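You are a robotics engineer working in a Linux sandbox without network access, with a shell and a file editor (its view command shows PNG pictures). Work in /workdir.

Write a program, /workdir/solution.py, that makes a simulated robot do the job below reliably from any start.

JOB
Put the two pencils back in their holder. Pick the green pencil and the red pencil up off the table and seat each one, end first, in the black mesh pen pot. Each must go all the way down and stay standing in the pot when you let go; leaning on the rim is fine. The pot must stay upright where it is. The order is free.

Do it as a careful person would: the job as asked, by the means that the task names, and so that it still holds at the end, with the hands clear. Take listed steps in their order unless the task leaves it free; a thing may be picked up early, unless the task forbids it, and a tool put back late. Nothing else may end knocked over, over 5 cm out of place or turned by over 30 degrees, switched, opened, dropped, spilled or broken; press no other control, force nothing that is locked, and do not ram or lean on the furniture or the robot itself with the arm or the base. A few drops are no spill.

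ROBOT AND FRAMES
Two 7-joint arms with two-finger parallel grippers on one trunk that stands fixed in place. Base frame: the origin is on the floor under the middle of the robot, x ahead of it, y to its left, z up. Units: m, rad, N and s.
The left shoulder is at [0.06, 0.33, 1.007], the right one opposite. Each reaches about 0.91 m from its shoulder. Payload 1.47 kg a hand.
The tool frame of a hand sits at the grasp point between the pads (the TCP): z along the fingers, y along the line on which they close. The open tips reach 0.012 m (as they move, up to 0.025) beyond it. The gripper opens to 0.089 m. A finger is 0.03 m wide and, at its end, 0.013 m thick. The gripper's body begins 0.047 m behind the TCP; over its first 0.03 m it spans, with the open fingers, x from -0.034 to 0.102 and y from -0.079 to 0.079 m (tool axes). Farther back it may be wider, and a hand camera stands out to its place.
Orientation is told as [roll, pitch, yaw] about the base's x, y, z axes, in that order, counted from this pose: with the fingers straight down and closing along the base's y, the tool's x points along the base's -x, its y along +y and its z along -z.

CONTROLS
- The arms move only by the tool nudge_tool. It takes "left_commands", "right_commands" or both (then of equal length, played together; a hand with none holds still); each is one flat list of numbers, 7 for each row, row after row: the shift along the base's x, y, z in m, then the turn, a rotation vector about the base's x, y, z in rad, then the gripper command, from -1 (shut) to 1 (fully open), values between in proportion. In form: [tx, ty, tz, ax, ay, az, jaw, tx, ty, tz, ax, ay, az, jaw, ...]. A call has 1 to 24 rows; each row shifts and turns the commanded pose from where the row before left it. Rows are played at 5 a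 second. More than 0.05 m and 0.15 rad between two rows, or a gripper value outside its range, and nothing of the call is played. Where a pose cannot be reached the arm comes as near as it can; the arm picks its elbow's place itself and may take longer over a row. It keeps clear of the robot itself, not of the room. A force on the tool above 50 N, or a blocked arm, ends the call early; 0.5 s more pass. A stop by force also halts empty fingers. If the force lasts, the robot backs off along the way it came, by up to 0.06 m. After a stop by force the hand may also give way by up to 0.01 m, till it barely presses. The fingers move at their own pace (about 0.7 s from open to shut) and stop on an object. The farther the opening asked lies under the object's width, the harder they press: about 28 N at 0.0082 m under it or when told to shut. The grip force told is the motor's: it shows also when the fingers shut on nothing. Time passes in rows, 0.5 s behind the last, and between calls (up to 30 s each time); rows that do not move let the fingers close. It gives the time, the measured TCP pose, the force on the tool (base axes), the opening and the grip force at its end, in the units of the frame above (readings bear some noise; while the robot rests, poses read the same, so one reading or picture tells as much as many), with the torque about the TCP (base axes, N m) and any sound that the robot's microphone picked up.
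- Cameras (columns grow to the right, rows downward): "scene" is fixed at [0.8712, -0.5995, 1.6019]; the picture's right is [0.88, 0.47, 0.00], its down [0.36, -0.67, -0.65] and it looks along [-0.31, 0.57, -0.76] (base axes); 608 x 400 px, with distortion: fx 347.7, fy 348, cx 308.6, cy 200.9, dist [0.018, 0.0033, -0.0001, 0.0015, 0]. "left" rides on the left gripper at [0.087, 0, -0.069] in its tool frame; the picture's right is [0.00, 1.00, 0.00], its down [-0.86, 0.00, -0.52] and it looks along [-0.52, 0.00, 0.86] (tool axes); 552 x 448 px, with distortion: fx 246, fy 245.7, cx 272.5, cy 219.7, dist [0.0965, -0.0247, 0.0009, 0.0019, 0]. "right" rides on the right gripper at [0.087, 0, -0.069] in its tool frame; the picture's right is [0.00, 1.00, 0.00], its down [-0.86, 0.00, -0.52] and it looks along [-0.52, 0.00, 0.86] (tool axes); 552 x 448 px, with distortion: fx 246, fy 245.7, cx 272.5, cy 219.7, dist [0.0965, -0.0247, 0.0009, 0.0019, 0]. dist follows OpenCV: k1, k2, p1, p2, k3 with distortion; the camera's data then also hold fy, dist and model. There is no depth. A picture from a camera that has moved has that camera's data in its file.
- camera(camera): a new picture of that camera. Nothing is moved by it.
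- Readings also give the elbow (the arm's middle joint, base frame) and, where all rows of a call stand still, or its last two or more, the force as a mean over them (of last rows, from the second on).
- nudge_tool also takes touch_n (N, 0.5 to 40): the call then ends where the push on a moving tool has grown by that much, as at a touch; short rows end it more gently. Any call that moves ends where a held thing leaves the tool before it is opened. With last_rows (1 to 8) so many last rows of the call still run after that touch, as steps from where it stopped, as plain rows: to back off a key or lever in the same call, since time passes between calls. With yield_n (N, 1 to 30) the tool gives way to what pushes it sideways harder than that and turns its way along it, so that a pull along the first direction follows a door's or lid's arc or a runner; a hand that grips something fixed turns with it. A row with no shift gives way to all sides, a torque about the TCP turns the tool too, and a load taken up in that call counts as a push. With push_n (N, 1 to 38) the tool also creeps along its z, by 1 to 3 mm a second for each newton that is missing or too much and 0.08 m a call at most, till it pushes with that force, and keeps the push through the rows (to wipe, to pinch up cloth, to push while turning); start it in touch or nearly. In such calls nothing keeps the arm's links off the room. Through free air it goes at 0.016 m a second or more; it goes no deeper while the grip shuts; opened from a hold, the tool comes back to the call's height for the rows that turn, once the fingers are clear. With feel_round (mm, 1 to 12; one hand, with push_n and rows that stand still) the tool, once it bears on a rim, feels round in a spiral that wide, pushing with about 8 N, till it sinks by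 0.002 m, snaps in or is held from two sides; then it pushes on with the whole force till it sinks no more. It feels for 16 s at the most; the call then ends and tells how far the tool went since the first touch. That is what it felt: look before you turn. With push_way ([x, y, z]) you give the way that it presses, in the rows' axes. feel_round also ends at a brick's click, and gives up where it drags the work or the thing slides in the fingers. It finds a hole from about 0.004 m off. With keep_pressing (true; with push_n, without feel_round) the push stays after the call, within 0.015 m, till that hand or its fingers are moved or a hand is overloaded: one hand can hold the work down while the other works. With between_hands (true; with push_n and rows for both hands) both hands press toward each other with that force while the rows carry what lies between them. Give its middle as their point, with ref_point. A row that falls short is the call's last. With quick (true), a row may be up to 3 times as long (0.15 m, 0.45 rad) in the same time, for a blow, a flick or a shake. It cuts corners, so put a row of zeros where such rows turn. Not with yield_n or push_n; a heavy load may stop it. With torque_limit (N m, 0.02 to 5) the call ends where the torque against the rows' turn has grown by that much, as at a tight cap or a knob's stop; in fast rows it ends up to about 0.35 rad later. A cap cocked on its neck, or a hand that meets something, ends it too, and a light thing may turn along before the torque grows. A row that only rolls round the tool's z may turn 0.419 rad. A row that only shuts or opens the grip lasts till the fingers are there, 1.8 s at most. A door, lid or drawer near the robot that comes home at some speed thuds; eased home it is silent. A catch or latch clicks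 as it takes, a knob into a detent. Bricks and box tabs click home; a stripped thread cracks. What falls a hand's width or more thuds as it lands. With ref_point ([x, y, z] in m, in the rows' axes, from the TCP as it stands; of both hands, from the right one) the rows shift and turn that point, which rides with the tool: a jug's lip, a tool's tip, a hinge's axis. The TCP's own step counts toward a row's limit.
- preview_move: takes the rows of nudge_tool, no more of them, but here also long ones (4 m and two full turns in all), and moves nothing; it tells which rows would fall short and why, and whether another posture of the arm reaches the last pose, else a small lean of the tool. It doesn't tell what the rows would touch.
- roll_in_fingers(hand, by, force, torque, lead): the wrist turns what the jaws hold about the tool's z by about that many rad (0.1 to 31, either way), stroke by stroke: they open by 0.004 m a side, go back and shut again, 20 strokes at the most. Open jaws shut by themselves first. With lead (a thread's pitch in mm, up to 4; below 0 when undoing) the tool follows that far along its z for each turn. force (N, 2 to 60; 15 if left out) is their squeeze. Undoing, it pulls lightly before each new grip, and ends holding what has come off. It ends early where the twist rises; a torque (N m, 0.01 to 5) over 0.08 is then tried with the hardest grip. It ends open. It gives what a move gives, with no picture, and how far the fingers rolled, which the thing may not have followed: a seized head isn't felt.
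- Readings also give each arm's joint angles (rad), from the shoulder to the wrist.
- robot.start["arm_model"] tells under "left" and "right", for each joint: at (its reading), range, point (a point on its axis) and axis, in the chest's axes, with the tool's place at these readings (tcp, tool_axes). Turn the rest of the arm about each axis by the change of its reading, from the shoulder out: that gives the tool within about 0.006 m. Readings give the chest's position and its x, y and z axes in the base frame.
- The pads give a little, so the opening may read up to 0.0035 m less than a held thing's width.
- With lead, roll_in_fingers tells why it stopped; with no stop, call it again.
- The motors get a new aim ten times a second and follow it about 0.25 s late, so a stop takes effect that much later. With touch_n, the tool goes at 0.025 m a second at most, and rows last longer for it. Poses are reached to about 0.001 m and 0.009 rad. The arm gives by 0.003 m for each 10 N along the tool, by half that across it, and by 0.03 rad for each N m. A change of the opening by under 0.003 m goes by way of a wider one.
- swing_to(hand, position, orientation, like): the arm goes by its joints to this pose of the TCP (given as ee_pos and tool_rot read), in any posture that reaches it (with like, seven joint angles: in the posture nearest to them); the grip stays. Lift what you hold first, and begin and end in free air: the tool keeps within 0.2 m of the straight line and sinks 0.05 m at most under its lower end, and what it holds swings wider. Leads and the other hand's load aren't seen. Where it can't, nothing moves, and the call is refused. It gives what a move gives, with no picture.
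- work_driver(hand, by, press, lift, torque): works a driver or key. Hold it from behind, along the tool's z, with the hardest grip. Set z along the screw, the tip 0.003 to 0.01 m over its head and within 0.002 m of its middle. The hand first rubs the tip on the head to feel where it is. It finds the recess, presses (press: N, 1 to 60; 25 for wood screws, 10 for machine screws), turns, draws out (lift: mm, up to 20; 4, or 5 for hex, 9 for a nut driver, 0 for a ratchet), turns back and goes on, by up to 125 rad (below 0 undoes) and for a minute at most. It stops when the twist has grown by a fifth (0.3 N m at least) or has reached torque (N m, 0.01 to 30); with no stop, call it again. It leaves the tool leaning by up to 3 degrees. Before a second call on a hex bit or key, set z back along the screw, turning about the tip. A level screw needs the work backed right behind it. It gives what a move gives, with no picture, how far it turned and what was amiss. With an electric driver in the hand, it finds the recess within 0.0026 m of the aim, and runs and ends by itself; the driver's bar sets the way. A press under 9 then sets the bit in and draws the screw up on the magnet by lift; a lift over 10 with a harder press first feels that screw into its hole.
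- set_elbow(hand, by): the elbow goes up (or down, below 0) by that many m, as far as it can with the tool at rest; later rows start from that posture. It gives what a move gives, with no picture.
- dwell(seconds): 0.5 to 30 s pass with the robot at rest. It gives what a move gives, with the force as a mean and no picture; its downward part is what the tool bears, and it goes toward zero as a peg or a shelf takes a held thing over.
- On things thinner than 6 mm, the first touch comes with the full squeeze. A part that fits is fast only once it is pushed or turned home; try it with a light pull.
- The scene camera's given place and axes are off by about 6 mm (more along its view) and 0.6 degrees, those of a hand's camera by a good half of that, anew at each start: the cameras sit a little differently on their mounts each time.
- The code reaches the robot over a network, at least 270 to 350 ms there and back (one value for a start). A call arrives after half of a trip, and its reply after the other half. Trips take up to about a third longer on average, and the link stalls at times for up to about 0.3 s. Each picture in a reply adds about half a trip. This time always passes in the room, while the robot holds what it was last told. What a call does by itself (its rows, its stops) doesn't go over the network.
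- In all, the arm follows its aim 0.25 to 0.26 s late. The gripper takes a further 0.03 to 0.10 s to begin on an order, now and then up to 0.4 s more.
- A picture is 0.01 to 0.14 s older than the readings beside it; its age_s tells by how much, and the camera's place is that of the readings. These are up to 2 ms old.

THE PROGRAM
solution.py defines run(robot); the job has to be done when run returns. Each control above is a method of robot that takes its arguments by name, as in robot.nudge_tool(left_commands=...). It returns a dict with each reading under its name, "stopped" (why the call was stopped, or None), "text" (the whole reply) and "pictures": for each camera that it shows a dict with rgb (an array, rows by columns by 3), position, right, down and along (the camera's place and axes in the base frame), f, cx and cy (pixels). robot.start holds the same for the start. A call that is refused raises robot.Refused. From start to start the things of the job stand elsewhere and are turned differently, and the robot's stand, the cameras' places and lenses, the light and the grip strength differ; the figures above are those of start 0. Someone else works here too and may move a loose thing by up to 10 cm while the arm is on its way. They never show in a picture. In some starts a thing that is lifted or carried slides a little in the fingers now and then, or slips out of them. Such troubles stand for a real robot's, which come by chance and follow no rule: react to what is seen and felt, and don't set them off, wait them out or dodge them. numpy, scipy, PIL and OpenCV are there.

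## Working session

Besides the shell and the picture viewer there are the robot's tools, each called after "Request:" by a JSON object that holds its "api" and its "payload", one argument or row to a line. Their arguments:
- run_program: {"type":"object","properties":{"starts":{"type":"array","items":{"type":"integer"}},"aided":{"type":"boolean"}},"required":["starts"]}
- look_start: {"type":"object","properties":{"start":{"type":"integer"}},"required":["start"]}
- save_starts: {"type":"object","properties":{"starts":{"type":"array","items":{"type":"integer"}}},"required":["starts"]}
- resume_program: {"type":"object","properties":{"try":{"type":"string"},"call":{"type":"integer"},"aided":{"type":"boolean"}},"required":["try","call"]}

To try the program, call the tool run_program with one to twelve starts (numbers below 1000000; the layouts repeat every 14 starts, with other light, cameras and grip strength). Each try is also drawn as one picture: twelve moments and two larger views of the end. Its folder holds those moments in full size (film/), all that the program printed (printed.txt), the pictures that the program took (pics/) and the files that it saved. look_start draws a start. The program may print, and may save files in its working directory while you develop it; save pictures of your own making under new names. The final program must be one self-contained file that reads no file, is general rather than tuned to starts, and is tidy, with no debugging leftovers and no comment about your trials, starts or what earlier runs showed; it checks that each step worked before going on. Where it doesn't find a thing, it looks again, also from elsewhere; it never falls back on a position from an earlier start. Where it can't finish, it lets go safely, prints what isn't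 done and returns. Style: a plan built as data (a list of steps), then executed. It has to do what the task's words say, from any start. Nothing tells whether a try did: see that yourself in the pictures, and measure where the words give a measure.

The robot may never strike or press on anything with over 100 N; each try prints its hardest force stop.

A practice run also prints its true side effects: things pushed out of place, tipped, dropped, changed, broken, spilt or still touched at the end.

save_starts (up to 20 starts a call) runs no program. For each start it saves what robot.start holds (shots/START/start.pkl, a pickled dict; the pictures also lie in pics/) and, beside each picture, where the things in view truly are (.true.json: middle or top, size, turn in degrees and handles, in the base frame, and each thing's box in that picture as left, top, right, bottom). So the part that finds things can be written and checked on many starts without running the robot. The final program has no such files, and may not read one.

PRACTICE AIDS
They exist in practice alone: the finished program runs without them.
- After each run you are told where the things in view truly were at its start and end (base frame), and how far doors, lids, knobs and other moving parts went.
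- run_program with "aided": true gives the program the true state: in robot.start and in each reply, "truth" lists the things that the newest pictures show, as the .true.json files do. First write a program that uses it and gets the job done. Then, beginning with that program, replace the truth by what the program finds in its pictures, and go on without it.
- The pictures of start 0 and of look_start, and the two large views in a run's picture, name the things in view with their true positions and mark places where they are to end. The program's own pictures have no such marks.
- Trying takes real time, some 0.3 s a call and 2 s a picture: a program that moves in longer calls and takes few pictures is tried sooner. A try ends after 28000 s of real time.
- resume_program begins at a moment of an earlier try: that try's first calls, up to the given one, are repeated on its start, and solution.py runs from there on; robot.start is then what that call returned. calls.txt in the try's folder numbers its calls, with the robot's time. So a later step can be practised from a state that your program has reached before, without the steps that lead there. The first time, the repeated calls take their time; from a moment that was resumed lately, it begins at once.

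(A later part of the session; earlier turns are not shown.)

View /workdir/m0.png

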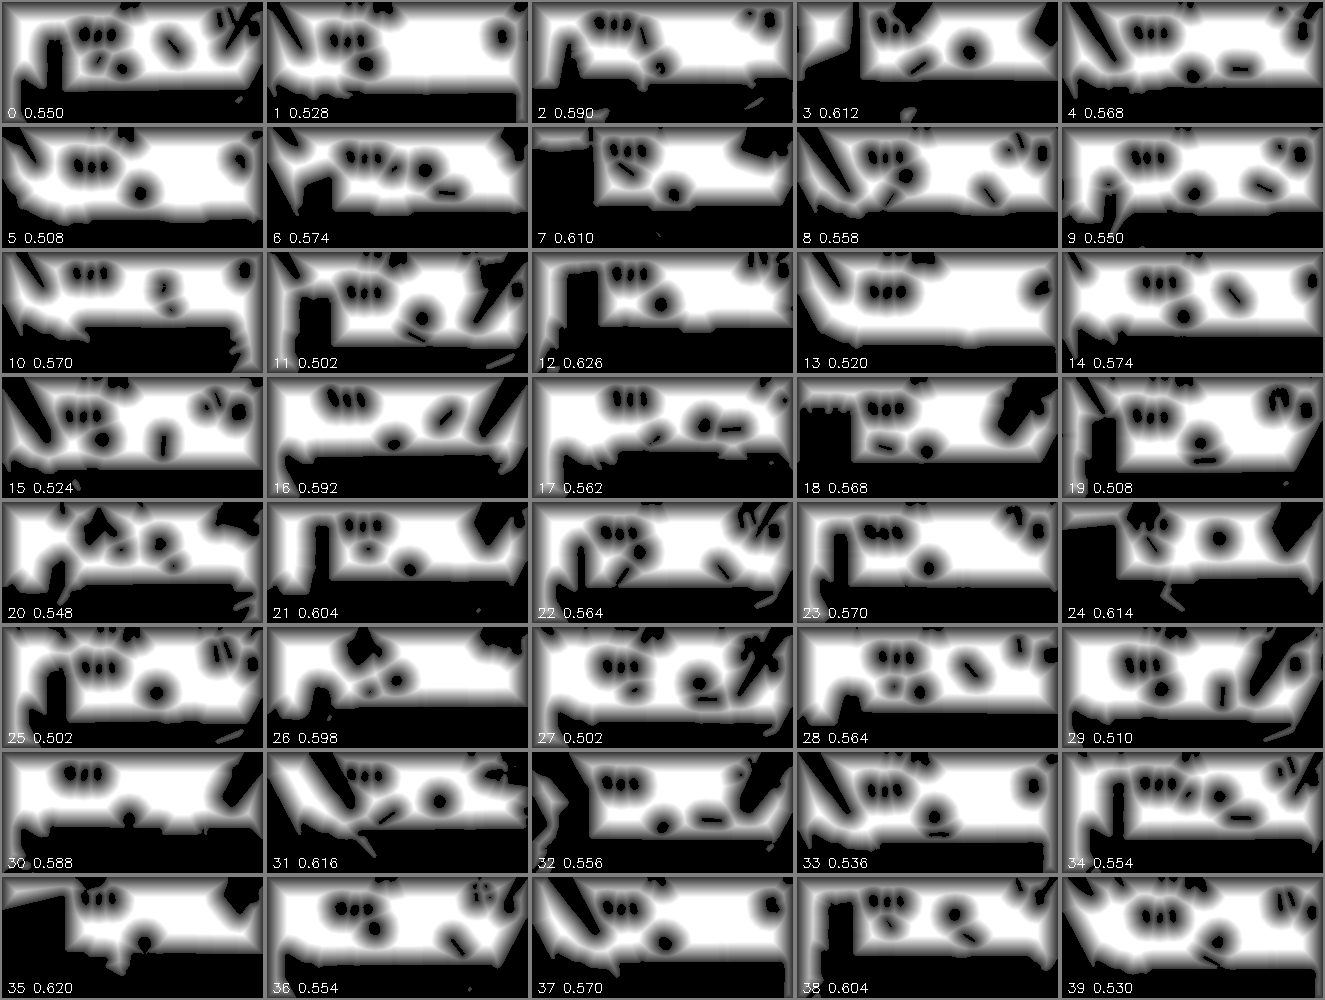

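```bash
cd /workdir/dev; ls -la; wc -l *.py; cat a_geo.py
```

```text
total 84
drwxr-xr-x 2 agent agent  4096 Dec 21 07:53 .
drwxr-xr-x 7 agent agent  4096 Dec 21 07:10 ..
-rw-r--r-- 1 agent agent  8539 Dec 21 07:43 a_geo.py
-rw-r--r-- 1 agent agent 11924 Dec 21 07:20 b_plan.py
-rw-r--r-- 1 agent agent 10879 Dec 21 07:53 c_see.py
-rw-r--r-- 1 agent agent  1463 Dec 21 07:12 common.py
-rw-r--r-- 1 agent agent  3588 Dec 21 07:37 d_body.py
-rw-r--r-- 1 agent agent  3352 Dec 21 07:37 e_job0.py
-rw-r--r-- 1 agent agent   882 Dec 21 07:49 inhand.py
-rw-r--r-- 1 agent agent   867 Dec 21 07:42 mont.py
-rw-r--r-- 1 agent agent   460 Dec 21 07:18 t_kin.py
-rw-r--r-- 1 agent agent  1273 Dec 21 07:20 t_plan.py
-rw-r--r-- 1 agent agent  2108 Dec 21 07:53 t_rec.py
-rw-r--r-- 1 agent agent  1072 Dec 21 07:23 t_see.py
-rw-r--r-- 1 agent agent  2242 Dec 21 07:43 z_debug.py
  202 a_geo.py
  253 b_plan.py
  205 c_see.py
   30 common.py
   81 d_body.py
   59 e_job0.py
   16 inhand.py
   15 mont.py
   10 t_kin.py
   19 t_plan.py
   28 t_rec.py
   20 t_see.py
   41 z_debug.py
  979 total
"""Put the green and the red pencil back in the pen pot, end first."""
import functools
import itertools
from dataclasses import dataclass, field, replace

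import cv2
import numpy as np
from scipy.spatial.transform import Rotation

# The things of the job (m).
TABLE_Z = 0.76
PENCIL_LENGTH, PENCIL_RADIUS, PAINT_LENGTH = 0.172, 0.004, 0.136
POT_RADIUS, POT_HEIGHT, POT_FLOOR = 0.04, 0.098, 0.003

# The hands (m).
HANDS = ("left", "right")
FULL_GAP, PICK_GAP = 0.089, 0.028
TIP_REACH, FINGER_HALF = 0.025, 0.015
CAMERA_PLACE = np.array([0.087, 0.0, -0.069])
CAMERA_PITCH = np.arctan2(0.52, 0.86)
DOWN_AXES = np.diag([-1.0, 1.0, -1.0])
UP = np.array([0.0, 0.0, 1.0])


# ---------------------------------------------------------------- geometry

def unit(v):
    return v / np.linalg.norm(v, axis=-1, keepdims=True)


def level(angle):
    return np.array([np.cos(angle), np.sin(angle), 0.0])


def bearing(v):
    return np.arctan2(v[1], v[0])


def frame(axes, origin):
    """A 4x4 pose, or a stack of them."""
    pose = np.zeros(np.shape(axes)[:-2] + (4, 4))
    pose[..., :3, :3], pose[..., :3, 3], pose[..., 3, 3] = axes, origin, 1.0
    return pose


def shifted(pose, shift):
    return frame(pose[:3, :3], pose[:3, 3] + shift)


def carried(pose, points):
    """Points of a pose's own frame in the outer frame."""
    return np.asarray(points) @ np.swapaxes(pose[..., :3, :3], -1, -2) + pose[..., None, :3, 3]


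def turn_between(a, b):
    """The rotation vector, in base axes, that takes pose a to pose b."""
    return Rotation.from_matrix(b[..., :3, :3] @ np.swapaxes(a[..., :3, :3], -1, -2)).as_rotvec()


def densify(poses, stride, turn):
    """The way through the poses in steps of at most stride (m) and turn (rad)."""
    way = [poses[0]]
    for a, b in zip(poses, poses[1:]):
        shift, spin = b[:3, 3] - a[:3, 3], turn_between(a, b)
        count = int(max(np.linalg.norm(shift) / stride, np.linalg.norm(spin) / turn)) + 1
        for share in np.arange(1, count + 1) / count:
            axes = Rotation.from_rotvec(share * spin).as_matrix() @ a[:3, :3]
            way.append(frame(axes, a[:3, 3] + share * shift))
    return np.array(way)


@dataclass
class Stick:
    """A pencil's axis, from the end that will be on top to the end that goes in first."""
    top: np.ndarray
    foot: np.ndarray

    @classmethod
    def around(cls, middle, way):
        return cls(middle - way * PENCIL_LENGTH / 2, middle + way * PENCIL_LENGTH / 2)

    @property
    def middle(self):
        return (self.top + self.foot) / 2

    @property
    def way(self):
        return unit(self.foot - self.top)

    def points(self, count=12):
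        return np.linspace(self.top, self.foot, count)

    def moved(self, pose):
        return Stick(*carried(pose, [self.top, self.foot]))

    def pointing(self, way):
        return self if self.way @ way >= 0 else Stick(self.foot, self.top)

    def distance_to(self, other):
        other = other.pointing(self.way)
        return max(np.linalg.norm(self.top - other.top), np.linalg.norm(self.foot - other.foot))


# ---------------------------------------------------------------- the robot's body

def hand_balls(gap):
    """Balls (x, y, z, radius) in the tool frame that fill the hand: (fingers, all the rest)."""
    def chain(a, b, count):
        return list(np.linspace(a, b, count))

    fingers, rest = [], []
    for side in (-1, 1):
        for x in (-0.008, 0.008):
            fingers += chain((x, side * (gap / 2 + 0.006), 0.018, 0.008),
                             (x, side * (gap / 2 + 0.012), -0.018, 0.012), 4)
        rest += chain((0, side * (gap / 2 + 0.018), -0.038, 0.02), (0, side * 0.035, -0.085, 0.022), 3)
        rest += chain((0, side * 0.018, -0.088, 0.038), (0, side * 0.018, -0.15, 0.038), 3)
    rest += [(-0.038, 0, -0.095, 0.03), (0.09, 0, -0.08, 0.022), (0.06, 0, -0.105, 0.012)]
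    rest += chain((0, 0, -0.18, 0.05), (0, 0, -0.25, 0.055), 3)
    return np.array(fingers), np.array(rest)


def placed(balls, poses):
    centres = carried(poses, balls[:, :3])
    return np.concatenate([centres, np.broadcast_to(balls[:, 3:], centres.shape[:-1] + (1,))], -1)


def gap_between(balls, others):
    """The least gap between each set of balls and one other set."""
    apart = np.linalg.norm(balls[..., :, None, :3] - others[:, :3], axis=-1)
    return (apart - balls[..., :, None, 3] - others[:, 3]).min((-1, -2))


class Arm:
    """Kinematics of one arm; every method works on stacks of postures."""
    ELBOW, FOREARM, WRIST, ROLL = 3, 4, 5, 6
    STRETCHED = 0.58

    def __init__(self, start, hand):
        model = start["arm_model"][hand]
        chest = frame(Rotation.from_matrix(np.transpose(start["chest axes"])).as_matrix(),
                      start["chest position"])
        self.at = np.array(model["at"])
        self.low, self.high = (np.array(model["range"]) + [0.06, -0.06]).T
        self.low[self.ELBOW] = self.STRETCHED
        self.points = carried(chest, model["point"])
        self.axes = unit(np.array(model["axis"]) @ chest[:3, :3].T)
        self.tool = chest @ frame(Rotation.from_matrix(np.transpose(model["tool_axes"])).as_matrix(),
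                                  model["tcp"])
        self.shoulder = self.points[0]

    def chain(self, joints):
        """The joints' points and axes and the tool's pose."""
        link = np.broadcast_to(np.eye(4), (len(joints), 4, 4))
        points, axes = [], []
        for point, axis, angle in zip(self.points, self.axes, (joints - self.at).T):
            points.append(link[:, :3, :3] @ point + link[:, :3, 3])
            axes.append(link[:, :3, :3] @ axis)
            turn = Rotation.from_rotvec(angle[:, None] * axis).as_matrix()
            link = link @ frame(turn, point - turn @ point)
        return np.stack(points, 1), np.stack(axes, 1), link @ self.tool

    def solve(self, goals, seeds, rounds=30, wrap=False):
        """The postures near the seeds that reach the goals, and which of them do."""
        joints = np.array(seeds, float)
        for _ in range(rounds):
            points, axes, tool = self.chain(joints)
            miss = np.hstack([goals[:, :3, 3] - tool[:, :3, 3], 0.25 * turn_between(tool, goals)])
            slopes = np.concatenate([np.cross(axes, tool[:, None, :3, 3] - points), 0.25 * axes], 2)
            damping = 1e-5 + 0.1 * (miss ** 2).sum(1)[:, None, None]
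            weights = np.linalg.solve(slopes.transpose(0, 2, 1) @ slopes + damping * np.eye(6), miss[..., None])
            joints += np.clip((slopes @ weights)[..., 0], -0.3, 0.3)
            if wrap:
                joints[:, self.ROLL] = (joints[:, self.ROLL] + np.pi) % (2 * np.pi) - np.pi
            limited = self.ROLL if wrap else 7
            joints[:, :limited] = np.clip(joints, self.low, self.high)[:, :limited]
        inside = np.all((joints >= self.low) & (joints <= self.high), 1)
        return joints, inside & (np.linalg.norm(miss, axis=1) < 0.001)

    def postures(self, goals):
        """Elbow-up postures for the goals, and which goals are reached."""
        out = goals[:, :3, 3] - 0.2 * goals[:, :3, 2] - self.shoulder
        seeds = np.tile([0.0, 0.4, 0.0, 1.4, 0.0, 0.8, 0.0], (len(goals), 1))
        seeds[:, 0] = self.axes[0, 2] * np.arctan2(out[:, 1], out[:, 0])
        _, axes, tool = self.chain(seeds)
        spin = Rotation.from_matrix(goals[:, :3, :3] @ tool[:, :3, :3].transpose(0, 2, 1)).as_quat()
        seeds[:, self.ROLL] = 2 * np.arctan2((spin[:, :3] * axes[:, self.ROLL]).sum(1), spin[:, 3])
        return self.solve(goals, seeds, rounds=40, wrap=True)

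    def strain(self, joints):
        """A cost that grows as the arm nears full stretch, a straight wrist or a joint's limit."""
        room = np.minimum(joints - self.low, self.high - joints)
        room[..., self.WRIST] = np.minimum(room[..., self.WRIST], np.abs(joints[..., self.WRIST]) + 0.05)
        return 6 * (np.clip(0.5 - room, 0, None) ** 2).sum(-1) + 0.15 * np.abs(joints[..., self.FOREARM])

    def balls(self, joints, gap):
        """Balls that fill the arm and its hand, the fingers first."""
        points, _, tool = self.chain(joints)
        links = np.concatenate([np.linspace(points[:, 1], points[:, 3], 5, axis=1),
                                np.linspace(points[:, 3], points[:, 5], 6, axis=1)[:, 1:]], 1)
        radii = np.broadcast_to(np.array([0.08] * 7 + [0.06] * 3)[:, None], links.shape[:2] + (1,))
        return np.concatenate([placed(np.vstack(hand_balls(gap)), tool), np.concatenate([links, radii], 2)], 1)
```

```bash
cd /workdir/dev; cat b_plan.py
```

```text
# ---------------------------------------------------------------- planning

@dataclass
class World:
    """What is known of the table: the pot's base, and the pencils lying on it or standing in the pot."""
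    table: float = TABLE_Z
    pot: np.ndarray = None
    lying: dict = field(default_factory=dict)
    standing: dict = field(default_factory=dict)

    @property
    def rim(self):
        return self.table + POT_HEIGHT

    @property
    def skyline(self):
        """The height above which nothing stands."""
        return max([self.rim] + [stick.top[2] for stick in self.standing.values()])

    def pot_gap(self, balls):
        out = np.linalg.norm(balls[..., :2] - self.pot[:2], axis=-1) - POT_RADIUS
        over = balls[..., 2] - self.rim
        outside = np.hypot(np.maximum(out, 0), np.maximum(over, 0))
        return (outside + np.minimum(np.maximum(out, over), 0) - balls[..., 3]).min(-1)

    def clearance(self, balls):
        """How far the balls of an arm stay from the table, the pot and what stands in it."""
        body = balls[..., len(hand_balls(0)[0]):, :]
        gaps = [self.pot_gap(balls), (body[..., 2] - body[..., 3]).min(-1) - self.table]
        gaps += [gap_between(balls, stick_balls(stick)) + 0.008 for stick in self.standing.values()]
        return np.min(gaps, 0)


@dataclass
class Grasp:
    """How a hand takes a lying pencil."""
    way: np.ndarray     # toward the end that goes in first
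    tilt: float         # of the fingers, along the pencil toward that end
    flip: int           # 1: the camera is on that end's side; -1: on the other
    back: float         # from the top end to the pads

    def pose(self, stick):
        stick = stick.pointing(self.way)
        along = stick.way * np.sin(self.tilt) - UP * np.cos(self.tilt)
        edge = stick.way * np.cos(self.tilt) + UP * np.sin(self.tilt)
        lead = min(FINGER_HALF, 0.003 / max(np.tan(2 * self.tilt), 0.01))
        corner = stick.top + (self.back - lead) * stick.way - PENCIL_RADIUS * UP
        axes = np.column_stack([self.flip * edge, np.cross(along, self.flip * edge), along])
        return frame(axes, corner + FINGER_HALF * edge - TIP_REACH * along)

    def held(self, stick):
        """The pencil in the tool frame."""
        return stick.pointing(self.way).moved(np.linalg.inv(self.pose(stick)))


@dataclass
class Seat:
    """How a held pencil is stood in the pot: it leans away from the hand."""
    heading: float
    lean: float
    aside: float = 0.0

    def pose(self, held, world):
        ahead, left = level(self.heading), level(self.heading + np.pi / 2)
        way = -UP * np.cos(self.lean) - ahead * np.sin(self.lean)
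        front = unit(UP - held.way * held.way[2])
        in_tool = np.column_stack([held.way, front, np.cross(held.way, front)])
        in_base = np.column_stack([way, np.cross(way, left), -left])
        axes = in_base @ in_tool.T
        foot = world.pot + POT_FLOOR * UP + self.aside * left - ahead * np.tan(self.lean) * POT_HEIGHT / 2
        return frame(axes, foot - axes @ held.foot)

    def hover(self, held, world):
        return shifted(self.pose(held, world), (world.skyline + 0.022 - world.table) * UP)

    def retreat(self, pose):
        """The way out of the pot's reach once the fingers are open."""
        back = shifted(pose, -0.06 * level(self.heading) + 0.02 * UP)
        return [back, shifted(back, -0.03 * level(self.heading) + 0.1 * UP)]


@dataclass
class Route:
    """One pencil's whole trip, tried on the arm's model."""
    hand: str
    grasp: Grasp
    seat: Seat
    entry: np.ndarray = None    # the posture high above the pencil in which the trip begins
    swept: np.ndarray = None    # balls that the arm passes through
    seated: np.ndarray = None   # balls that it fills at the pot


MARGIN = 0.008


def stick_balls(stick):
    return np.column_stack([stick.points(16), np.full(16, PENCIL_RADIUS)])


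def above(arm, pose, height):
    """A pose higher up, drawn toward the shoulder as the arm's reach asks."""
    inward = unit((arm.shoulder - pose[:3, 3]) * [1, 1, 0])
    return shifted(pose, height * UP + 1.1 * height ** 2 * inward)


def follow(arm, joints, poses):
    """The postures along a way, or None if the arm cannot follow it."""
    trail = []
    for pose in poses:
        found, reached = arm.solve(pose[None], joints[None], rounds=6)
        if not reached[0] or np.abs(found[0] - joints).max() > 0.6:
            return None
        joints = found[0]
        trail.append(joints)
    return np.array(trail)


def carry_way(arm, joints, goal_joints, held, world):
    """Poses and postures that take the held pencil from one posture to the other, or None.

    The hand turns as it would if the joints moved evenly. The pencil's middle goes straight, and
    the pencil rises early enough to pass over the pot.
    """
    shares = np.linspace(0, 1, max(4, int(np.abs(goal_joints - joints).max() / 0.1)))[:, None]
    seeds = joints + shares * (goal_joints - joints)
    poses = arm.chain(seeds)[2]
    points = carried(poses, held.points())
    middles, lowest = points.mean(1), points[..., 2].min(1)
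    shift = middles[0] + shares * (middles[-1] - middles[0]) - middles
    shift[:, 2] = 0
    away = np.linalg.norm((points + shift[:, None] - world.pot)[..., :2], axis=-1).min(1)
    share = np.maximum(np.clip((0.2 - away) / 0.1, 0, 1), shares[:, 0] ** 2)
    share = np.minimum(np.maximum.accumulate(share), 4 * shares[:, 0])
    shift[:, 2] = lowest[0] + share * (lowest[-1] - lowest[0]) - lowest
    poses[:, :3, 3] += shift
    trail, reached = arm.solve(poses, seeds, rounds=15)
    if not reached.all() or np.abs(np.diff(trail, axis=0)).max() > 0.4:
        return None
    pencil = placed(stick_balls(held), poses)
    if min(world.clearance(arm.balls(trail, 0.008)).min(), world.pot_gap(pencil[1:]).min()) < MARGIN:
        return None
    return poses, trail


def seat_options(arm, held, world):
    """The reachable ways to seat a held pencil: (cost, seat, posture at the hover)."""
    facing = bearing(world.pot - arm.shoulder)
    places = itertools.product((0.1, 0.2), (-0.017, 0.0, 0.017)) if world.standing else [(0.25, 0.0)]
    seats = [Seat(facing + turn, lean, aside) for lean, aside in places for turn in np.arange(-4, 5) * 0.22]
    poses = np.array([seat.pose(held, world) for seat in seats])
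    joints, reached = arm.postures(poses)
    hovers, hover_reached = arm.solve(np.array([seat.hover(held, world) for seat in seats]), joints, 15)
    clear = world.clearance(arm.balls(joints, PICK_GAP))
    costs = arm.strain(joints) + arm.strain(hovers) + 40 * np.clip(0.02 - clear, 0, None)
    for index, seat in enumerate(seats):
        costs[index] += 0.4 * abs(seat.heading - facing) + 8 * abs(seat.aside)
        shaft = held.moved(poses[index]).points(16)
        for other in world.standing.values():
            apart = np.linalg.norm(shaft[6:, None, :2] - other.points(32)[:, :2], axis=-1).min()
            costs[index] += 200 * max(0.014 - apart, 0)
    usable = reached & hover_reached & (clear > MARGIN)
    return [(costs[i], seats[i], hovers[i]) for i in np.flatnonzero(usable)]


def grasp_options(arm, stick, world, others):
    """The reachable grasps of a lying pencil: (cost, grasp, posture)."""
    grasps = [Grasp(sign * stick.way, tilt, flip, back) for sign, tilt, flip, back in
              itertools.product((1, -1), (0.0, 0.2, 0.35, 0.5, 0.65), (-1, 1), (0.027, 0.04))]
    poses = np.array([grasp.pose(stick) for grasp in grasps])
    joints, reached = arm.postures(poses)
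    balls = arm.balls(joints, PICK_GAP)
    clear = world.clearance(balls)
    for other in others:
        clear = np.minimum(clear, gap_between(balls, stick_balls(other)) + MARGIN)
    costs = arm.strain(joints) + 40 * np.clip(0.025 - clear, 0, None)
    costs += [2.5 * grasp.tilt ** 2 + 0.2 * (grasp.flip > 0) + 20 * (0.04 - grasp.back) for grasp in grasps]
    return [(costs[i], grasps[i], joints[i]) for i in np.flatnonzero(reached & (clear > MARGIN))]


def try_route(arm, route, stick, world, joints, hover_joints):
    """The route with its postures filled in, or None if any part is out of reach or too tight."""
    pose, held = route.grasp.pose(stick), route.grasp.held(stick)
    lift = follow(arm, joints, [above(arm, pose, height) for height in (0.02, LIFT_HEIGHT)])
    if lift is None:
        return None
    carry = carry_way(arm, lift[-1], hover_joints, held, world)
    if carry is None:
        return None
    rise = follow(arm, lift[-1], [above(arm, pose, height) for height in (LOOK_HEIGHT, 0.18, ENTRY_HEIGHT)])
    seated = route.seat.pose(held, world)
    sink = follow(arm, carry[1][-1], densify([carry[0][-1], seated], 0.04, 0.2))
    out = None if sink is None else follow(arm, sink[-1], densify([seated] + route.seat.retreat(seated), 0.04, 0.2))
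    if rise is None or out is None:
        return None
    swept = arm.balls(np.vstack([joints, lift, rise, sink, out]), PICK_GAP)
    if world.clearance(swept).min() < MARGIN:
        return None
    swept = np.concatenate([swept, arm.balls(carry[1][::2], PICK_GAP)])
    return replace(route, entry=rise[-1], swept=swept[:, ::2].reshape(-1, 4),
                   seated=arm.balls(sink[[0, -1]], PICK_GAP).reshape(-1, 4))


LIFT_HEIGHT, LOOK_HEIGHT, ENTRY_HEIGHT = 0.045, 0.11, 0.25


def routes(arms, colour, world, bias):
    """Workable routes for a lying pencil, the best first; bias(hand, grasp) adds to a route's cost."""
    stick = world.lying[colour]
    others = [other for name, other in world.lying.items() if name != colour]
    ranked = []
    for hand, arm in arms.items():
        seats = {}
        for cost, grasp, joints in grasp_options(arm, stick, world, others):
            key = grasp.tilt, grasp.flip, grasp.back
            if key not in seats:
                seats[key] = seat_options(arm, grasp.held(stick), world)
            cost += bias(hand, grasp)
            pairs = [(cost + seat_cost + 0.12 * np.abs(hover - joints).sum(), Route(hand, grasp, seat), joints, hover)
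                     for seat_cost, seat, hover in seats[key]]
            ranked += sorted(pairs, key=lambda pair: pair[0])[:3]
    for cost, route, joints, hover in sorted(ranked, key=lambda pair: pair[0]):
        route = try_route(arms[route.hand], route, stick, world, joints, hover)
        if route:
            route.cost = cost
            yield route


def watch_options(arm, world, route):
    """Poses and postures from which the idle hand sees the pot and the pencil over it, the best first."""
    aim = world.pot + 0.13 * UP
    poses, costs = [], []
    for heading, distance, dip, flip in itertools.product(
            bearing(aim - arm.shoulder) + np.arange(-5, 6) * 0.26, (0.36, 0.44, 0.54), (0.45, 0.65), (-1, 1)):
        sight = level(heading) * np.cos(dip) - UP * np.sin(dip)
        side = flip * level(heading + np.pi / 2)
        along = sight * np.cos(CAMERA_PITCH) + np.cross(side, sight) * np.sin(CAMERA_PITCH)
        axes = np.column_stack([np.cross(side, along), side, along])
        eye = aim - distance * sight
        poses.append(frame(axes, eye - axes @ CAMERA_PLACE))
        targets = world.pot + np.outer([0.0, 0.05, 0.1, 0.15], UP)
        rays = np.linspace(eye, targets, 14).reshape(-1, 3)
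        hidden = max(0.02 - gap_between(np.column_stack([rays, np.zeros(len(rays))]), route.seated), 0)
        edge_on = abs(np.cos(heading - route.seat.heading))
        costs.append(5 * distance + 60 * hidden + 2 * edge_on ** 2 + 8 * max(edge_on - 0.7, 0) + dip)
    poses = np.array(poses)
    joints, reached = arm.postures(poses)
    balls = arm.balls(joints, FULL_GAP)
    costs = np.array(costs) + arm.strain(joints)
    for index in np.argsort(costs):
        if reached[index] and world.clearance(balls[index]) > 0.06 and gap_between(balls[index], route.swept) > 0.05:
            yield poses[index], joints[index], costs[index]
```

```bash
cd /workdir/dev; cat c_see.py
```

```text
# ---------------------------------------------------------------- seeing

CELL = 0.002
TABLE_MIDDLE, TABLE_SPAN = np.array([0.72, 0.0]), (0.36, 0.78)
TABLE_AXES = np.eye(3)[:2]


def disc(diameter):
    size = int(diameter / CELL) | 1
    return cv2.getStructuringElement(cv2.MORPH_ELLIPSE, (size, size))


def sheet(middle, axes, span):
    """A grid of points on a plane."""
    a, b = (np.arange(-int(half / CELL), int(half / CELL) + 1) * CELL for half in span)
    return middle + a[:, None, None] * axes[0] + b[None, :, None] * axes[1]


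class View:
    """One picture, as maps of brightness and tint that can be read at points in the room."""

    def __init__(self, picture):
        self.picture = picture
        self.eye = np.array(picture["position"])
        self.axes = np.array([picture["right"], picture["down"], picture["along"]])
        logs = np.log(cv2.GaussianBlur(picture["rgb"].astype(np.float32), (0, 0), 0.6) + 10)
        light, warm, yellow = logs.mean(2), logs[..., 0] - logs[..., 1], logs[..., 1] - logs[..., 2]
        bright = light > np.median(light)
        grey = bright & (warm + yellow < np.median((warm + yellow)[bright]))
        warm, yellow = warm - np.median(warm[grey]), yellow - np.median(yellow[grey])
        self.maps = {"light": light - np.median(light[grey]), "warm": warm, "yellow": yellow,
                     "green": np.maximum(0.06 - warm + np.minimum(yellow, 0), 0),
                     "red": 0.6 * np.maximum(0.06 + warm - np.maximum(yellow, 0), 0)}

    def pixels(self, points):
        """Columns, rows, and which of the points are in the picture."""
        x, y, depth = np.moveaxis((points - self.eye) @ self.axes.T, -1, 0)
        x, y = x / np.maximum(depth, 1e-3), y / np.maximum(depth, 1e-3)
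        k1, k2, p1, p2, k3 = self.picture.get("dist", np.zeros(5))
        r2 = x * x + y * y
        bend = 1 + r2 * (k1 + r2 * (k2 + r2 * k3))
        u = self.picture["f"] * (x * bend + 2 * p1 * x * y + p2 * (r2 + 2 * x * x)) + self.picture["cx"]
        v = (self.picture.get("fy", self.picture["f"]) * (y * bend + p1 * (r2 + 2 * y * y) + 2 * p2 * x * y)
             + self.picture["cy"])
        rows, columns = self.maps["light"].shape
        inside = (depth > 0.02) & (r2 < 2.2) & (u >= 0) & (u <= columns - 1) & (v >= 0) & (v <= rows - 1)
        return np.where(inside, u, -9).astype(np.float32), np.where(inside, v, -9).astype(np.float32), inside

    def read(self, points, *names):
        """The named maps at a 2-d array of points; NaN outside the picture."""
        u, v, inside = self.pixels(points)
        return [np.where(inside, cv2.remap(self.maps[name], u, v, cv2.INTER_LINEAR, borderMode=cv2.BORDER_REPLICATE),
                         np.float32(np.nan)) for name in names]


@functools.cache
def stripe_kernel(angle):
    """Rewards paint on a pencil's barrel; punishes paint beside it and beyond its ends."""
    half = int(0.125 / (2 * CELL))
    a, b = np.mgrid[-half:half + 1, -half:half + 1] * 2 * CELL
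    along, across = np.abs(a * np.cos(angle) + b * np.sin(angle)), np.abs(b * np.cos(angle) - a * np.sin(angle))
    line = np.clip(1.2 - across / (2 * CELL), 0, 1)
    barrel = line * (along < PAINT_LENGTH / 2)
    beyond = line * (along > 0.098) * (along < 0.123)
    beside = 1.0 * (np.abs(across - 0.014) < 0.003) * (along < PAINT_LENGTH / 2)
    return (barrel / barrel.sum() - 0.5 * beyond / beyond.sum() - beside / beside.sum()).astype(np.float32)


def find_stripe(view, colour, middle, axes, span):
    """The most pencil-like stripe of a colour on a plane: (score from 0 to 1, stick)."""
    grid = sheet(middle, axes, span)
    tint = np.nan_to_num(view.read(grid, colour)[0], nan=9.0)
    paint = np.clip((cv2.morphologyEx(tint, cv2.MORPH_TOPHAT, disc(0.026)) - 0.04) / 0.14, 0, 1) * (tint < 9)
    paint = cv2.blur(paint, (2, 2))[::2, ::2].copy()
    angles = np.arange(48) * np.pi / 48
    scores = np.array([cv2.filter2D(paint, -1, stripe_kernel(angle), borderType=cv2.BORDER_CONSTANT)
                       for angle in angles])
    turn, row, column = np.unravel_index(scores.argmax(), scores.shape)
    stick = Stick.around(grid[2 * row, 2 * column], level(angles[turn])[:2] @ axes)
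    return float(scores.max()), refine_stripe(view, colour, stick, np.cross(*axes))


def refine_stripe(view, colour, stick, normal):
    """Centres a stick on the paint, then slides it to where the paint ends; hidden parts do not count."""
    for _ in range(2):
        side = np.cross(normal, stick.way)
        grid = sheet(stick.middle, (stick.way, side), (0.16, 0.0161))
        along, across = (grid[:, 0] - stick.middle) @ stick.way, (grid[0] - stick.middle) @ side
        tint, light = view.read(grid, colour, "light")
        flanks = np.maximum(tint[:, :2].mean(1), tint[:, -2:].mean(1))
        paint = np.nan_to_num(np.clip(tint - flanks[:, None] - 0.03, 0, None))
        strength = paint.sum(1)
        barrel = np.abs(along) < PAINT_LENGTH / 2
        usual = np.percentile(strength[barrel], 75) + 1e-6
        painted = np.clip(strength / usual, 0, 1)
        rows = barrel & (painted > 0.4)
        if rows.sum() < 12:
            return stick
        centres = (paint @ across)[rows] / strength[rows]
        weights = np.ones(len(centres))
        for _ in range(4):
            slope, offset = np.polyfit(along[rows], centres, 1, w=weights)
            weights = 1 / np.hypot(1, (centres - offset - slope * along[rows]) / 0.0007)
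        middle = np.abs(across) < 0.005
        beside = np.maximum(light[:, :2].mean(1), light[:, -2:].mean(1))
        glare = light[:, middle].max(1) > beside + 0.15
        bare = (light[:, middle].mean(1) > np.nanmedian(beside[rows]) - 0.45) & ~glare
        votes = np.where(bare, 2 * painted - 1, painted)
        fit = np.convolve(votes, np.ones(int(PAINT_LENGTH / CELL) | 1), "same")
        slide = along[fit >= fit.max() - 0.5].mean()
        stick = Stick.around(stick.middle + slide * stick.way + (offset + slope * slide) * side,
                             unit(stick.way + slope * side))
    return stick


def find_lying(view, colour, height, near=None, reach=0.22):
    """A pencil that lies flat at a height, anywhere or within reach of a point: (score, stick)."""
    middle, span = (TABLE_MIDDLE, TABLE_SPAN) if near is None else (near[:2], (reach, reach))
    return find_stripe(view, colour, np.append(middle, height + PENCIL_RADIUS), TABLE_AXES, span)


def find_pot(view, table, near=None, reach=0.14):
    """The pot, by its dark rim above its dark base: (score from 0 to 1, middle of its base)."""
    middle, span = (TABLE_MIDDLE, TABLE_SPAN) if near is None else (near[:2], (reach, reach))
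    pad = int(0.05 / CELL)
    grid = sheet(np.append(middle, table), TABLE_AXES, np.add(span, pad * CELL))
    rim, = view.read(grid + (POT_HEIGHT - 0.0015) * UP, "light")
    base, = view.read(grid + 0.002 * UP, "light")
    rows, columns = rim.shape[0] - 2 * pad, rim.shape[1] - 2 * pad

    def ring(image, radius, angle):
        i, j = pad + np.rint(radius * level(angle)[:2] / CELL).astype(int)
        return image[i:i + rows, j:j + columns]

    angles = np.arange(32) * np.pi / 16
    rim_score, base_score = np.zeros((2, rows, columns), np.float32)
    for angle in angles:
        beside = np.minimum(ring(rim, 0.046, angle), ring(rim, 0.031, angle))
        rim_score += np.nan_to_num(np.tanh((beside - ring(rim, 0.0385, angle)) / 0.25))
        base_score += np.nan_to_num(np.tanh((ring(base, 0.047, angle) - ring(base, 0.037, angle)) / 0.35))
    scores = cv2.GaussianBlur(np.sqrt(np.maximum(rim_score, 0) * np.maximum(base_score, 0)), (0, 0), 0.8)
    place = np.unravel_index(scores.argmax(), scores.shape)
    return float(scores[place]) / len(angles), grid[pad + place[0], pad + place[1]]


def find_held(view, colour, pose, held):
    """The pencil in a hand, looked for in the plane between the pads: (score, stick in the tool frame)."""
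    axes = np.array([pose[:3, 0], pose[:3, 2]])
    score, stick = find_stripe(view, colour, held.moved(pose).middle, axes, (0.17, 0.17))
    stick = stick.moved(np.linalg.inv(pose)).pointing(held.way)
    at_pads = np.linalg.norm(stick.points(60) - [0, 0, 0.012], axis=1).min() < 0.032
    return score * at_pads, stick


def find_standing(views, colour, pot):
    """A pencil with its foot on the pot's floor, as two of the views show it: (score from 0 to 1, stick)."""
    painted = []
    for view in views:
        score, seen = find_pot(view, pot[2], pot, 0.04)
        if score > POT_FAINT:
            size = int(0.024 * view.picture["f"] / np.linalg.norm(pot - view.eye)) | 1
            ridge = cv2.morphologyEx(view.maps[colour], cv2.MORPH_TOPHAT,
                                     cv2.getStructuringElement(cv2.MORPH_ELLIPSE, (size, size)))
            view.maps["paint"] = cv2.GaussianBlur(np.clip((ridge - 0.04) / 0.14, 0, 1), (0, 0), size / 12)
            painted.append((view, seen))
    if len(painted) < 2:
        return 0.0, None
    spots = np.array([(x, y, 0) for x, y in itertools.product(np.arange(-8, 9) * 0.0042, repeat=2)
                      if np.hypot(x, y) < POT_RADIUS - PENCIL_RADIUS])
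    feet = np.repeat(spots, len(spots), 0) + POT_FLOOR * UP
    ways = unit(np.tile(spots, (len(spots), 1)) + POT_HEIGHT * UP - feet)
    points = feet + np.linspace(0.025, 0.15, 14)[:, None, None] * ways
    weights = np.linspace(0.5, 1.5, 14) / 14
    scores = np.sort([weights @ np.nan_to_num(view.read((seen + points).reshape(-1, len(spots), 3), "paint")[0])
                      .reshape(14, -1) for view, seen in painted], 0)
    best = (scores[-2] + 0.5 * scores.sum(0)).argmax()
    return float(scores[-2, best]), Stick(pot + feet[best] + PENCIL_LENGTH * ways[best], pot + feet[best])


class TableMap:
    """Where the table is bare: some view shows it pale and grey there, and none shows another colour."""

    def __init__(self, views, table):
        self.grid = sheet(np.append(TABLE_MIDDLE, table), TABLE_AXES, TABLE_SPAN)
        pale, coloured = np.zeros((2,) + self.grid.shape[:2], bool)
        for view in views:
            light, warm, yellow = view.read(self.grid, "light", "warm", "yellow")
            grey = np.hypot(warm, yellow) < 0.2
            pale |= grey & (light > -0.7)
            coloured |= ~grey & (light > -1.3)
        bare = cv2.medianBlur((pale & ~coloured).astype(np.uint8), 19)
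        self.room = CELL * cv2.distanceTransform(np.pad(bare, 1), cv2.DIST_L2, 5)[1:-1, 1:-1]

    def room_at(self, points):
        """How far points are from the nearest edge or clutter."""
        cells = np.rint((points - self.grid[0, 0])[..., :2] / CELL).astype(int)
        return self.room[tuple(np.moveaxis(np.clip(cells, 0, np.array(self.room.shape) - 1), -1, 0))]

    def front_edge(self):
        return self.grid[np.argmax((self.room > 0).sum(1) * CELL > 0.4), 0, 0]


POT_FAINT = 0.2
```

```bash
cd /workdir/dev; cat d_body.py; cat e_job0.py; cat z_debug.py
```

```text
# ---------------------------------------------------------------- moving

class Setback(Exception):
    """A step did not work."""


class Body:
    """The robot's controls in terms of poses, with its newest readings."""

    def __init__(self, robot):
        self.robot, self.now = robot, robot.start
        self.arms = {hand: Arm(robot.start, hand) for hand in HANDS}
        self.asked_gap = dict.fromkeys(HANDS, FULL_GAP)

    def pose(self, hand):
        axes = Rotation.from_euler("xyz", self.now[f"{hand}_tool_rot"]).as_matrix() @ DOWN_AXES
        return frame(axes, self.now[f"{hand}_ee_pos"])

    def joints(self, hand):
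        return np.array(self.now[f"{hand}_joint angles"])

    def gap(self, hand):
        return self.now[f"{hand}_finger_gap"]

    def balls(self, hand):
        return self.arms[hand].balls(self.joints(hand)[None], self.gap(hand))[0]

    def look(self, camera):
        return View(self.robot.camera(camera=camera)["pictures"][camera])

    def is_at(self, hand, pose, slack=0.005):
        here = self.pose(hand)
        return (np.linalg.norm(here[:3, 3] - pose[:3, 3]) < slack
                and np.linalg.norm(turn_between(here, pose)) < 8 * slack)

    def rows(self, hand, way):
        jaw = np.full(len(way) - 1, 2 * self.asked_gap[hand] / FULL_GAP - 1)
        return np.column_stack([np.diff(way[:, :3, 3], axis=0), turn_between(way[:-1], way[1:]), jaw])

    def play(self, hand, rows, **options):
        """Plays rows; returns why they were stopped, or None."""
        for first in range(0, len(rows), 24):
            commands = {f"{hand}_commands": rows[first:first + 24].ravel().tolist()}
            self.now = self.robot.nudge_tool(**commands, **options)
            if self.now["stopped"]:
                return self.now["stopped"]
        return None

    def move(self, hand, poses, stride=0.035):
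        """Goes through the poses in free air."""
        stopped = self.play(hand, self.rows(hand, densify([self.pose(hand), *poses], stride, 0.14)))
        if stopped or not self.is_at(hand, poses[-1], 0.008):
            raise Setback(f"the {hand} hand did not get where it was sent ({stopped or 'out of reach'})")

    def feel(self, hand, pose, stride, push):
        """Goes slowly toward a pose; returns whether something was touched on the way."""
        return bool(self.play(hand, self.rows(hand, densify([self.pose(hand), pose], stride, 0.14)), touch_n=push))

    def grip(self, hand, gap):
        self.asked_gap[hand] = gap
        self.play(hand, self.rows(hand, np.array([self.pose(hand)] * 4)))

    def can_follow(self, hand, poses):
        """Asks the robot whether its arm would follow the poses from where it is."""
        picks = np.unique(np.linspace(0, len(poses) - 1, 24).round().astype(int))
        rows = self.rows(hand, np.array([self.pose(hand), *np.array(poses)[picks]]))
        reply = self.robot.preview_move(**{f"{hand}_commands": rows.ravel().tolist()})
        return "fall short" not in reply["text"]

    def swing(self, hand, joints):
        """Goes to a posture by the joints; returns whether the robot did so."""
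        pose = self.arms[hand].chain(joints[None])[2][0]
        angles = Rotation.from_matrix(pose[:3, :3] @ DOWN_AXES).as_euler("xyz")
        try:
            self.now = self.robot.swing_to(hand=hand, position=pose[:3, 3].tolist(),
                                           orientation=angles.tolist(), like=joints.tolist())
        except self.robot.Refused:
            return False
        return not self.now["stopped"] and self.is_at(hand, pose, 0.015)

PARKED = np.array([-0.25, -0.25, 0.0, 1.8, 0.0, 1.55, 0.0])
def other_hand(hand): return HANDS[hand == "left"]

def run(robot):
    body = Body(robot); world = World()
    views = [View(p) for p in robot.start['pictures'].values()]
    world.pot = max((find_pot(v, world.table) for v in views), key=lambda e: e[0])[1]
    for c in ('green','red'):
        world.lying[c] = max((find_lying(v, c, world.table) for v in views), key=lambda e: e[0])[1]
    print(world)
    for c in ('green','red'):
        route = next(routes(body.arms, c, world, lambda h,g: 0), None)
        if route is None:
            print('no route', c); continue
        hand = route.hand; idle = other_hand(hand); arm = body.arms[hand]
        print(c, hand, route.grasp, route.seat)
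        print('swing', body.swing(hand, route.entry))
        w = next(watch_options(body.arms[idle], world, route))
        print('swing', body.swing(idle, w[1]))
        pose = route.grasp.pose(world.lying[c])
        body.move(hand, [above(arm, pose, LOOK_HEIGHT)])
        v = body.look(hand)
        sc, st = find_lying(v, c, world.table, world.lying[c].middle)
        print('look', sc, st.middle, st.distance_to(world.lying[c])); world.lying[c] = st
        sc, p = find_pot(body.look(idle), world.table, world.pot); print('pot', sc, p); world.pot = p
        body.grip(hand, PICK_GAP)
        pose = route.grasp.pose(st)
        body.move(hand, [above(arm, pose, 0.06), shifted(pose, 0.014 * UP)])
        sc, st = find_lying(body.look(hand), c, world.table, st.middle)
        print('look2', sc, st.middle, st.distance_to(world.lying[c])); world.lying[c] = st
        pose = route.grasp.pose(st); held = route.grasp.held(st)
        body.move(hand, [shifted(pose, 0.008 * UP)])
        t = body.feel(hand, shifted(pose, -0.004 * UP), 0.0015, 3)
        print('touch', t, body.pose(hand)[2, 3] - pose[2, 3])
        body.grip(hand, 0); print('gap', body.gap(hand))
        body.look(hand)
        body.move(hand, [above(arm, pose, 0.02), above(arm, pose, LIFT_HEIGHT)], 0.015); print('gap', body.gap(hand))
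        body.look(hand)
        hover = route.seat.hover(held, world)
        q, ok = arm.postures(hover[None])
        way = carry_way(arm, body.joints(hand), q[0], held, world)
        print('carry', ok, way is not None, body.can_follow(hand, way[0]))
        body.move(hand, way[0][1:]); print('gap', body.gap(hand), way[1][-1], body.joints(hand))
        body.look(hand); body.look(idle); body.look('scene')
        print('expected', held.moved(body.pose(hand)), held.moved(body.pose(hand)).middle)
        seat = route.seat.pose(held, world)
        body.feel(hand, shifted(seat, 0.012 * UP), 0.005, 3)
        body.look(idle)
        t = body.feel(hand, shifted(seat, -0.012 * UP), 0.0015, 2)
        print('touch', t, body.pose(hand)[2, 3] - seat[2, 3])
        body.look(idle)
        body.grip(hand, PICK_GAP)
        body.move(hand, route.seat.retreat(body.pose(hand)), 0.02)
        body.look(hand); body.look(idle); body.look('scene')
        a = level(route.seat.heading); foot = world.pot - 0.025 * a + 0.003 * UP; rim = world.pot + 0.034 * a + 0.098 * UP
        world.standing[c] = Stick(foot + 0.172 * unit(rim - foot), foot); del world.lying[c]
        body.grip(hand, FULL_GAP)
        for h in HANDS: print('park', body.swing(h, PARKED), body.pose(h)[:3, 3])


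# ---- development wrapper
import pickle as _pickle
_run = run
import builtins as _b
_lines = []
def print(*a, **k):
    _lines.append(' '.join(str(x) for x in a))
    if _lines[-1].startswith(('Not done', 'Done')): _b.print(_lines[-1])
class _Spy:
    def __init__(self, robot):
        self._r = robot; self.start = robot.start; self.Refused = robot.Refused; self.n = 0; self.log = []; self.last = None
    def __getattr__(self, name):
        f = getattr(self._r, name)
        def call(**k):
            self.n += 1
            try: r = f(**k)
            except self._r.Refused as e:
                print(f'   [{self.n}] {name} REFUSED', e); self.n -= 1; raise
            tr = [o for o in r.get('truth', []) if o['name'] in ('pencil', 'pen pot')]
            if name == 'camera':
                print(f'   [{self.n}] camera', k['camera'], [(o['name'][-3:], o['centre'], o['yaw'], o['tilt']) for o in tr])
                p = r['pictures'][k['camera']]
                self.log.append(dict(n=self.n, camera=k['camera'], truth=tr, now=self.last, position=np.array(p['position'])))
            elif name == 'preview_move': print(f'   [{self.n}] preview', r['text'])
            else:
                h = k.get('hand') or ('left' if 'left_commands' in k else 'right')
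                self.last = {a: b for a, b in r.items() if a not in ('pictures', 'text', 'truth')}
                extra = {a: b for a, b in r.items() if not a.startswith(('left', 'right', 'chest')) and not a.startswith('stopped') and a not in ('pictures', 'text', 'truth', 'time')}
                print(f'   [{self.n}] t={r["time"]} {name} {h} rows={len(k.get(h+"_commands", []))//7}', r[h + '_ee_pos'], 'gap', r[h + '_finger_gap'], r[h + '_finger_force'], 'F', r[h+'_force'], 'q', np.round(r[h + '_joint angles'], 2), (r['stopped'] or '')[:110], extra or '')
            return r
        return call
def run(robot):
    np.set_printoptions(precision=4, suppress=True, linewidth=200)
    spy = _Spy(robot)
    try: _run(spy)
    except Exception:
        import traceback; print(traceback.format_exc()); _b.print(traceback.format_exc()[-400:])
    finally:
        _pickle.dump(spy.log, open('log.pkl', 'wb')); open('debug.txt', 'w').write('\n'.join(_lines) + '\n')
```

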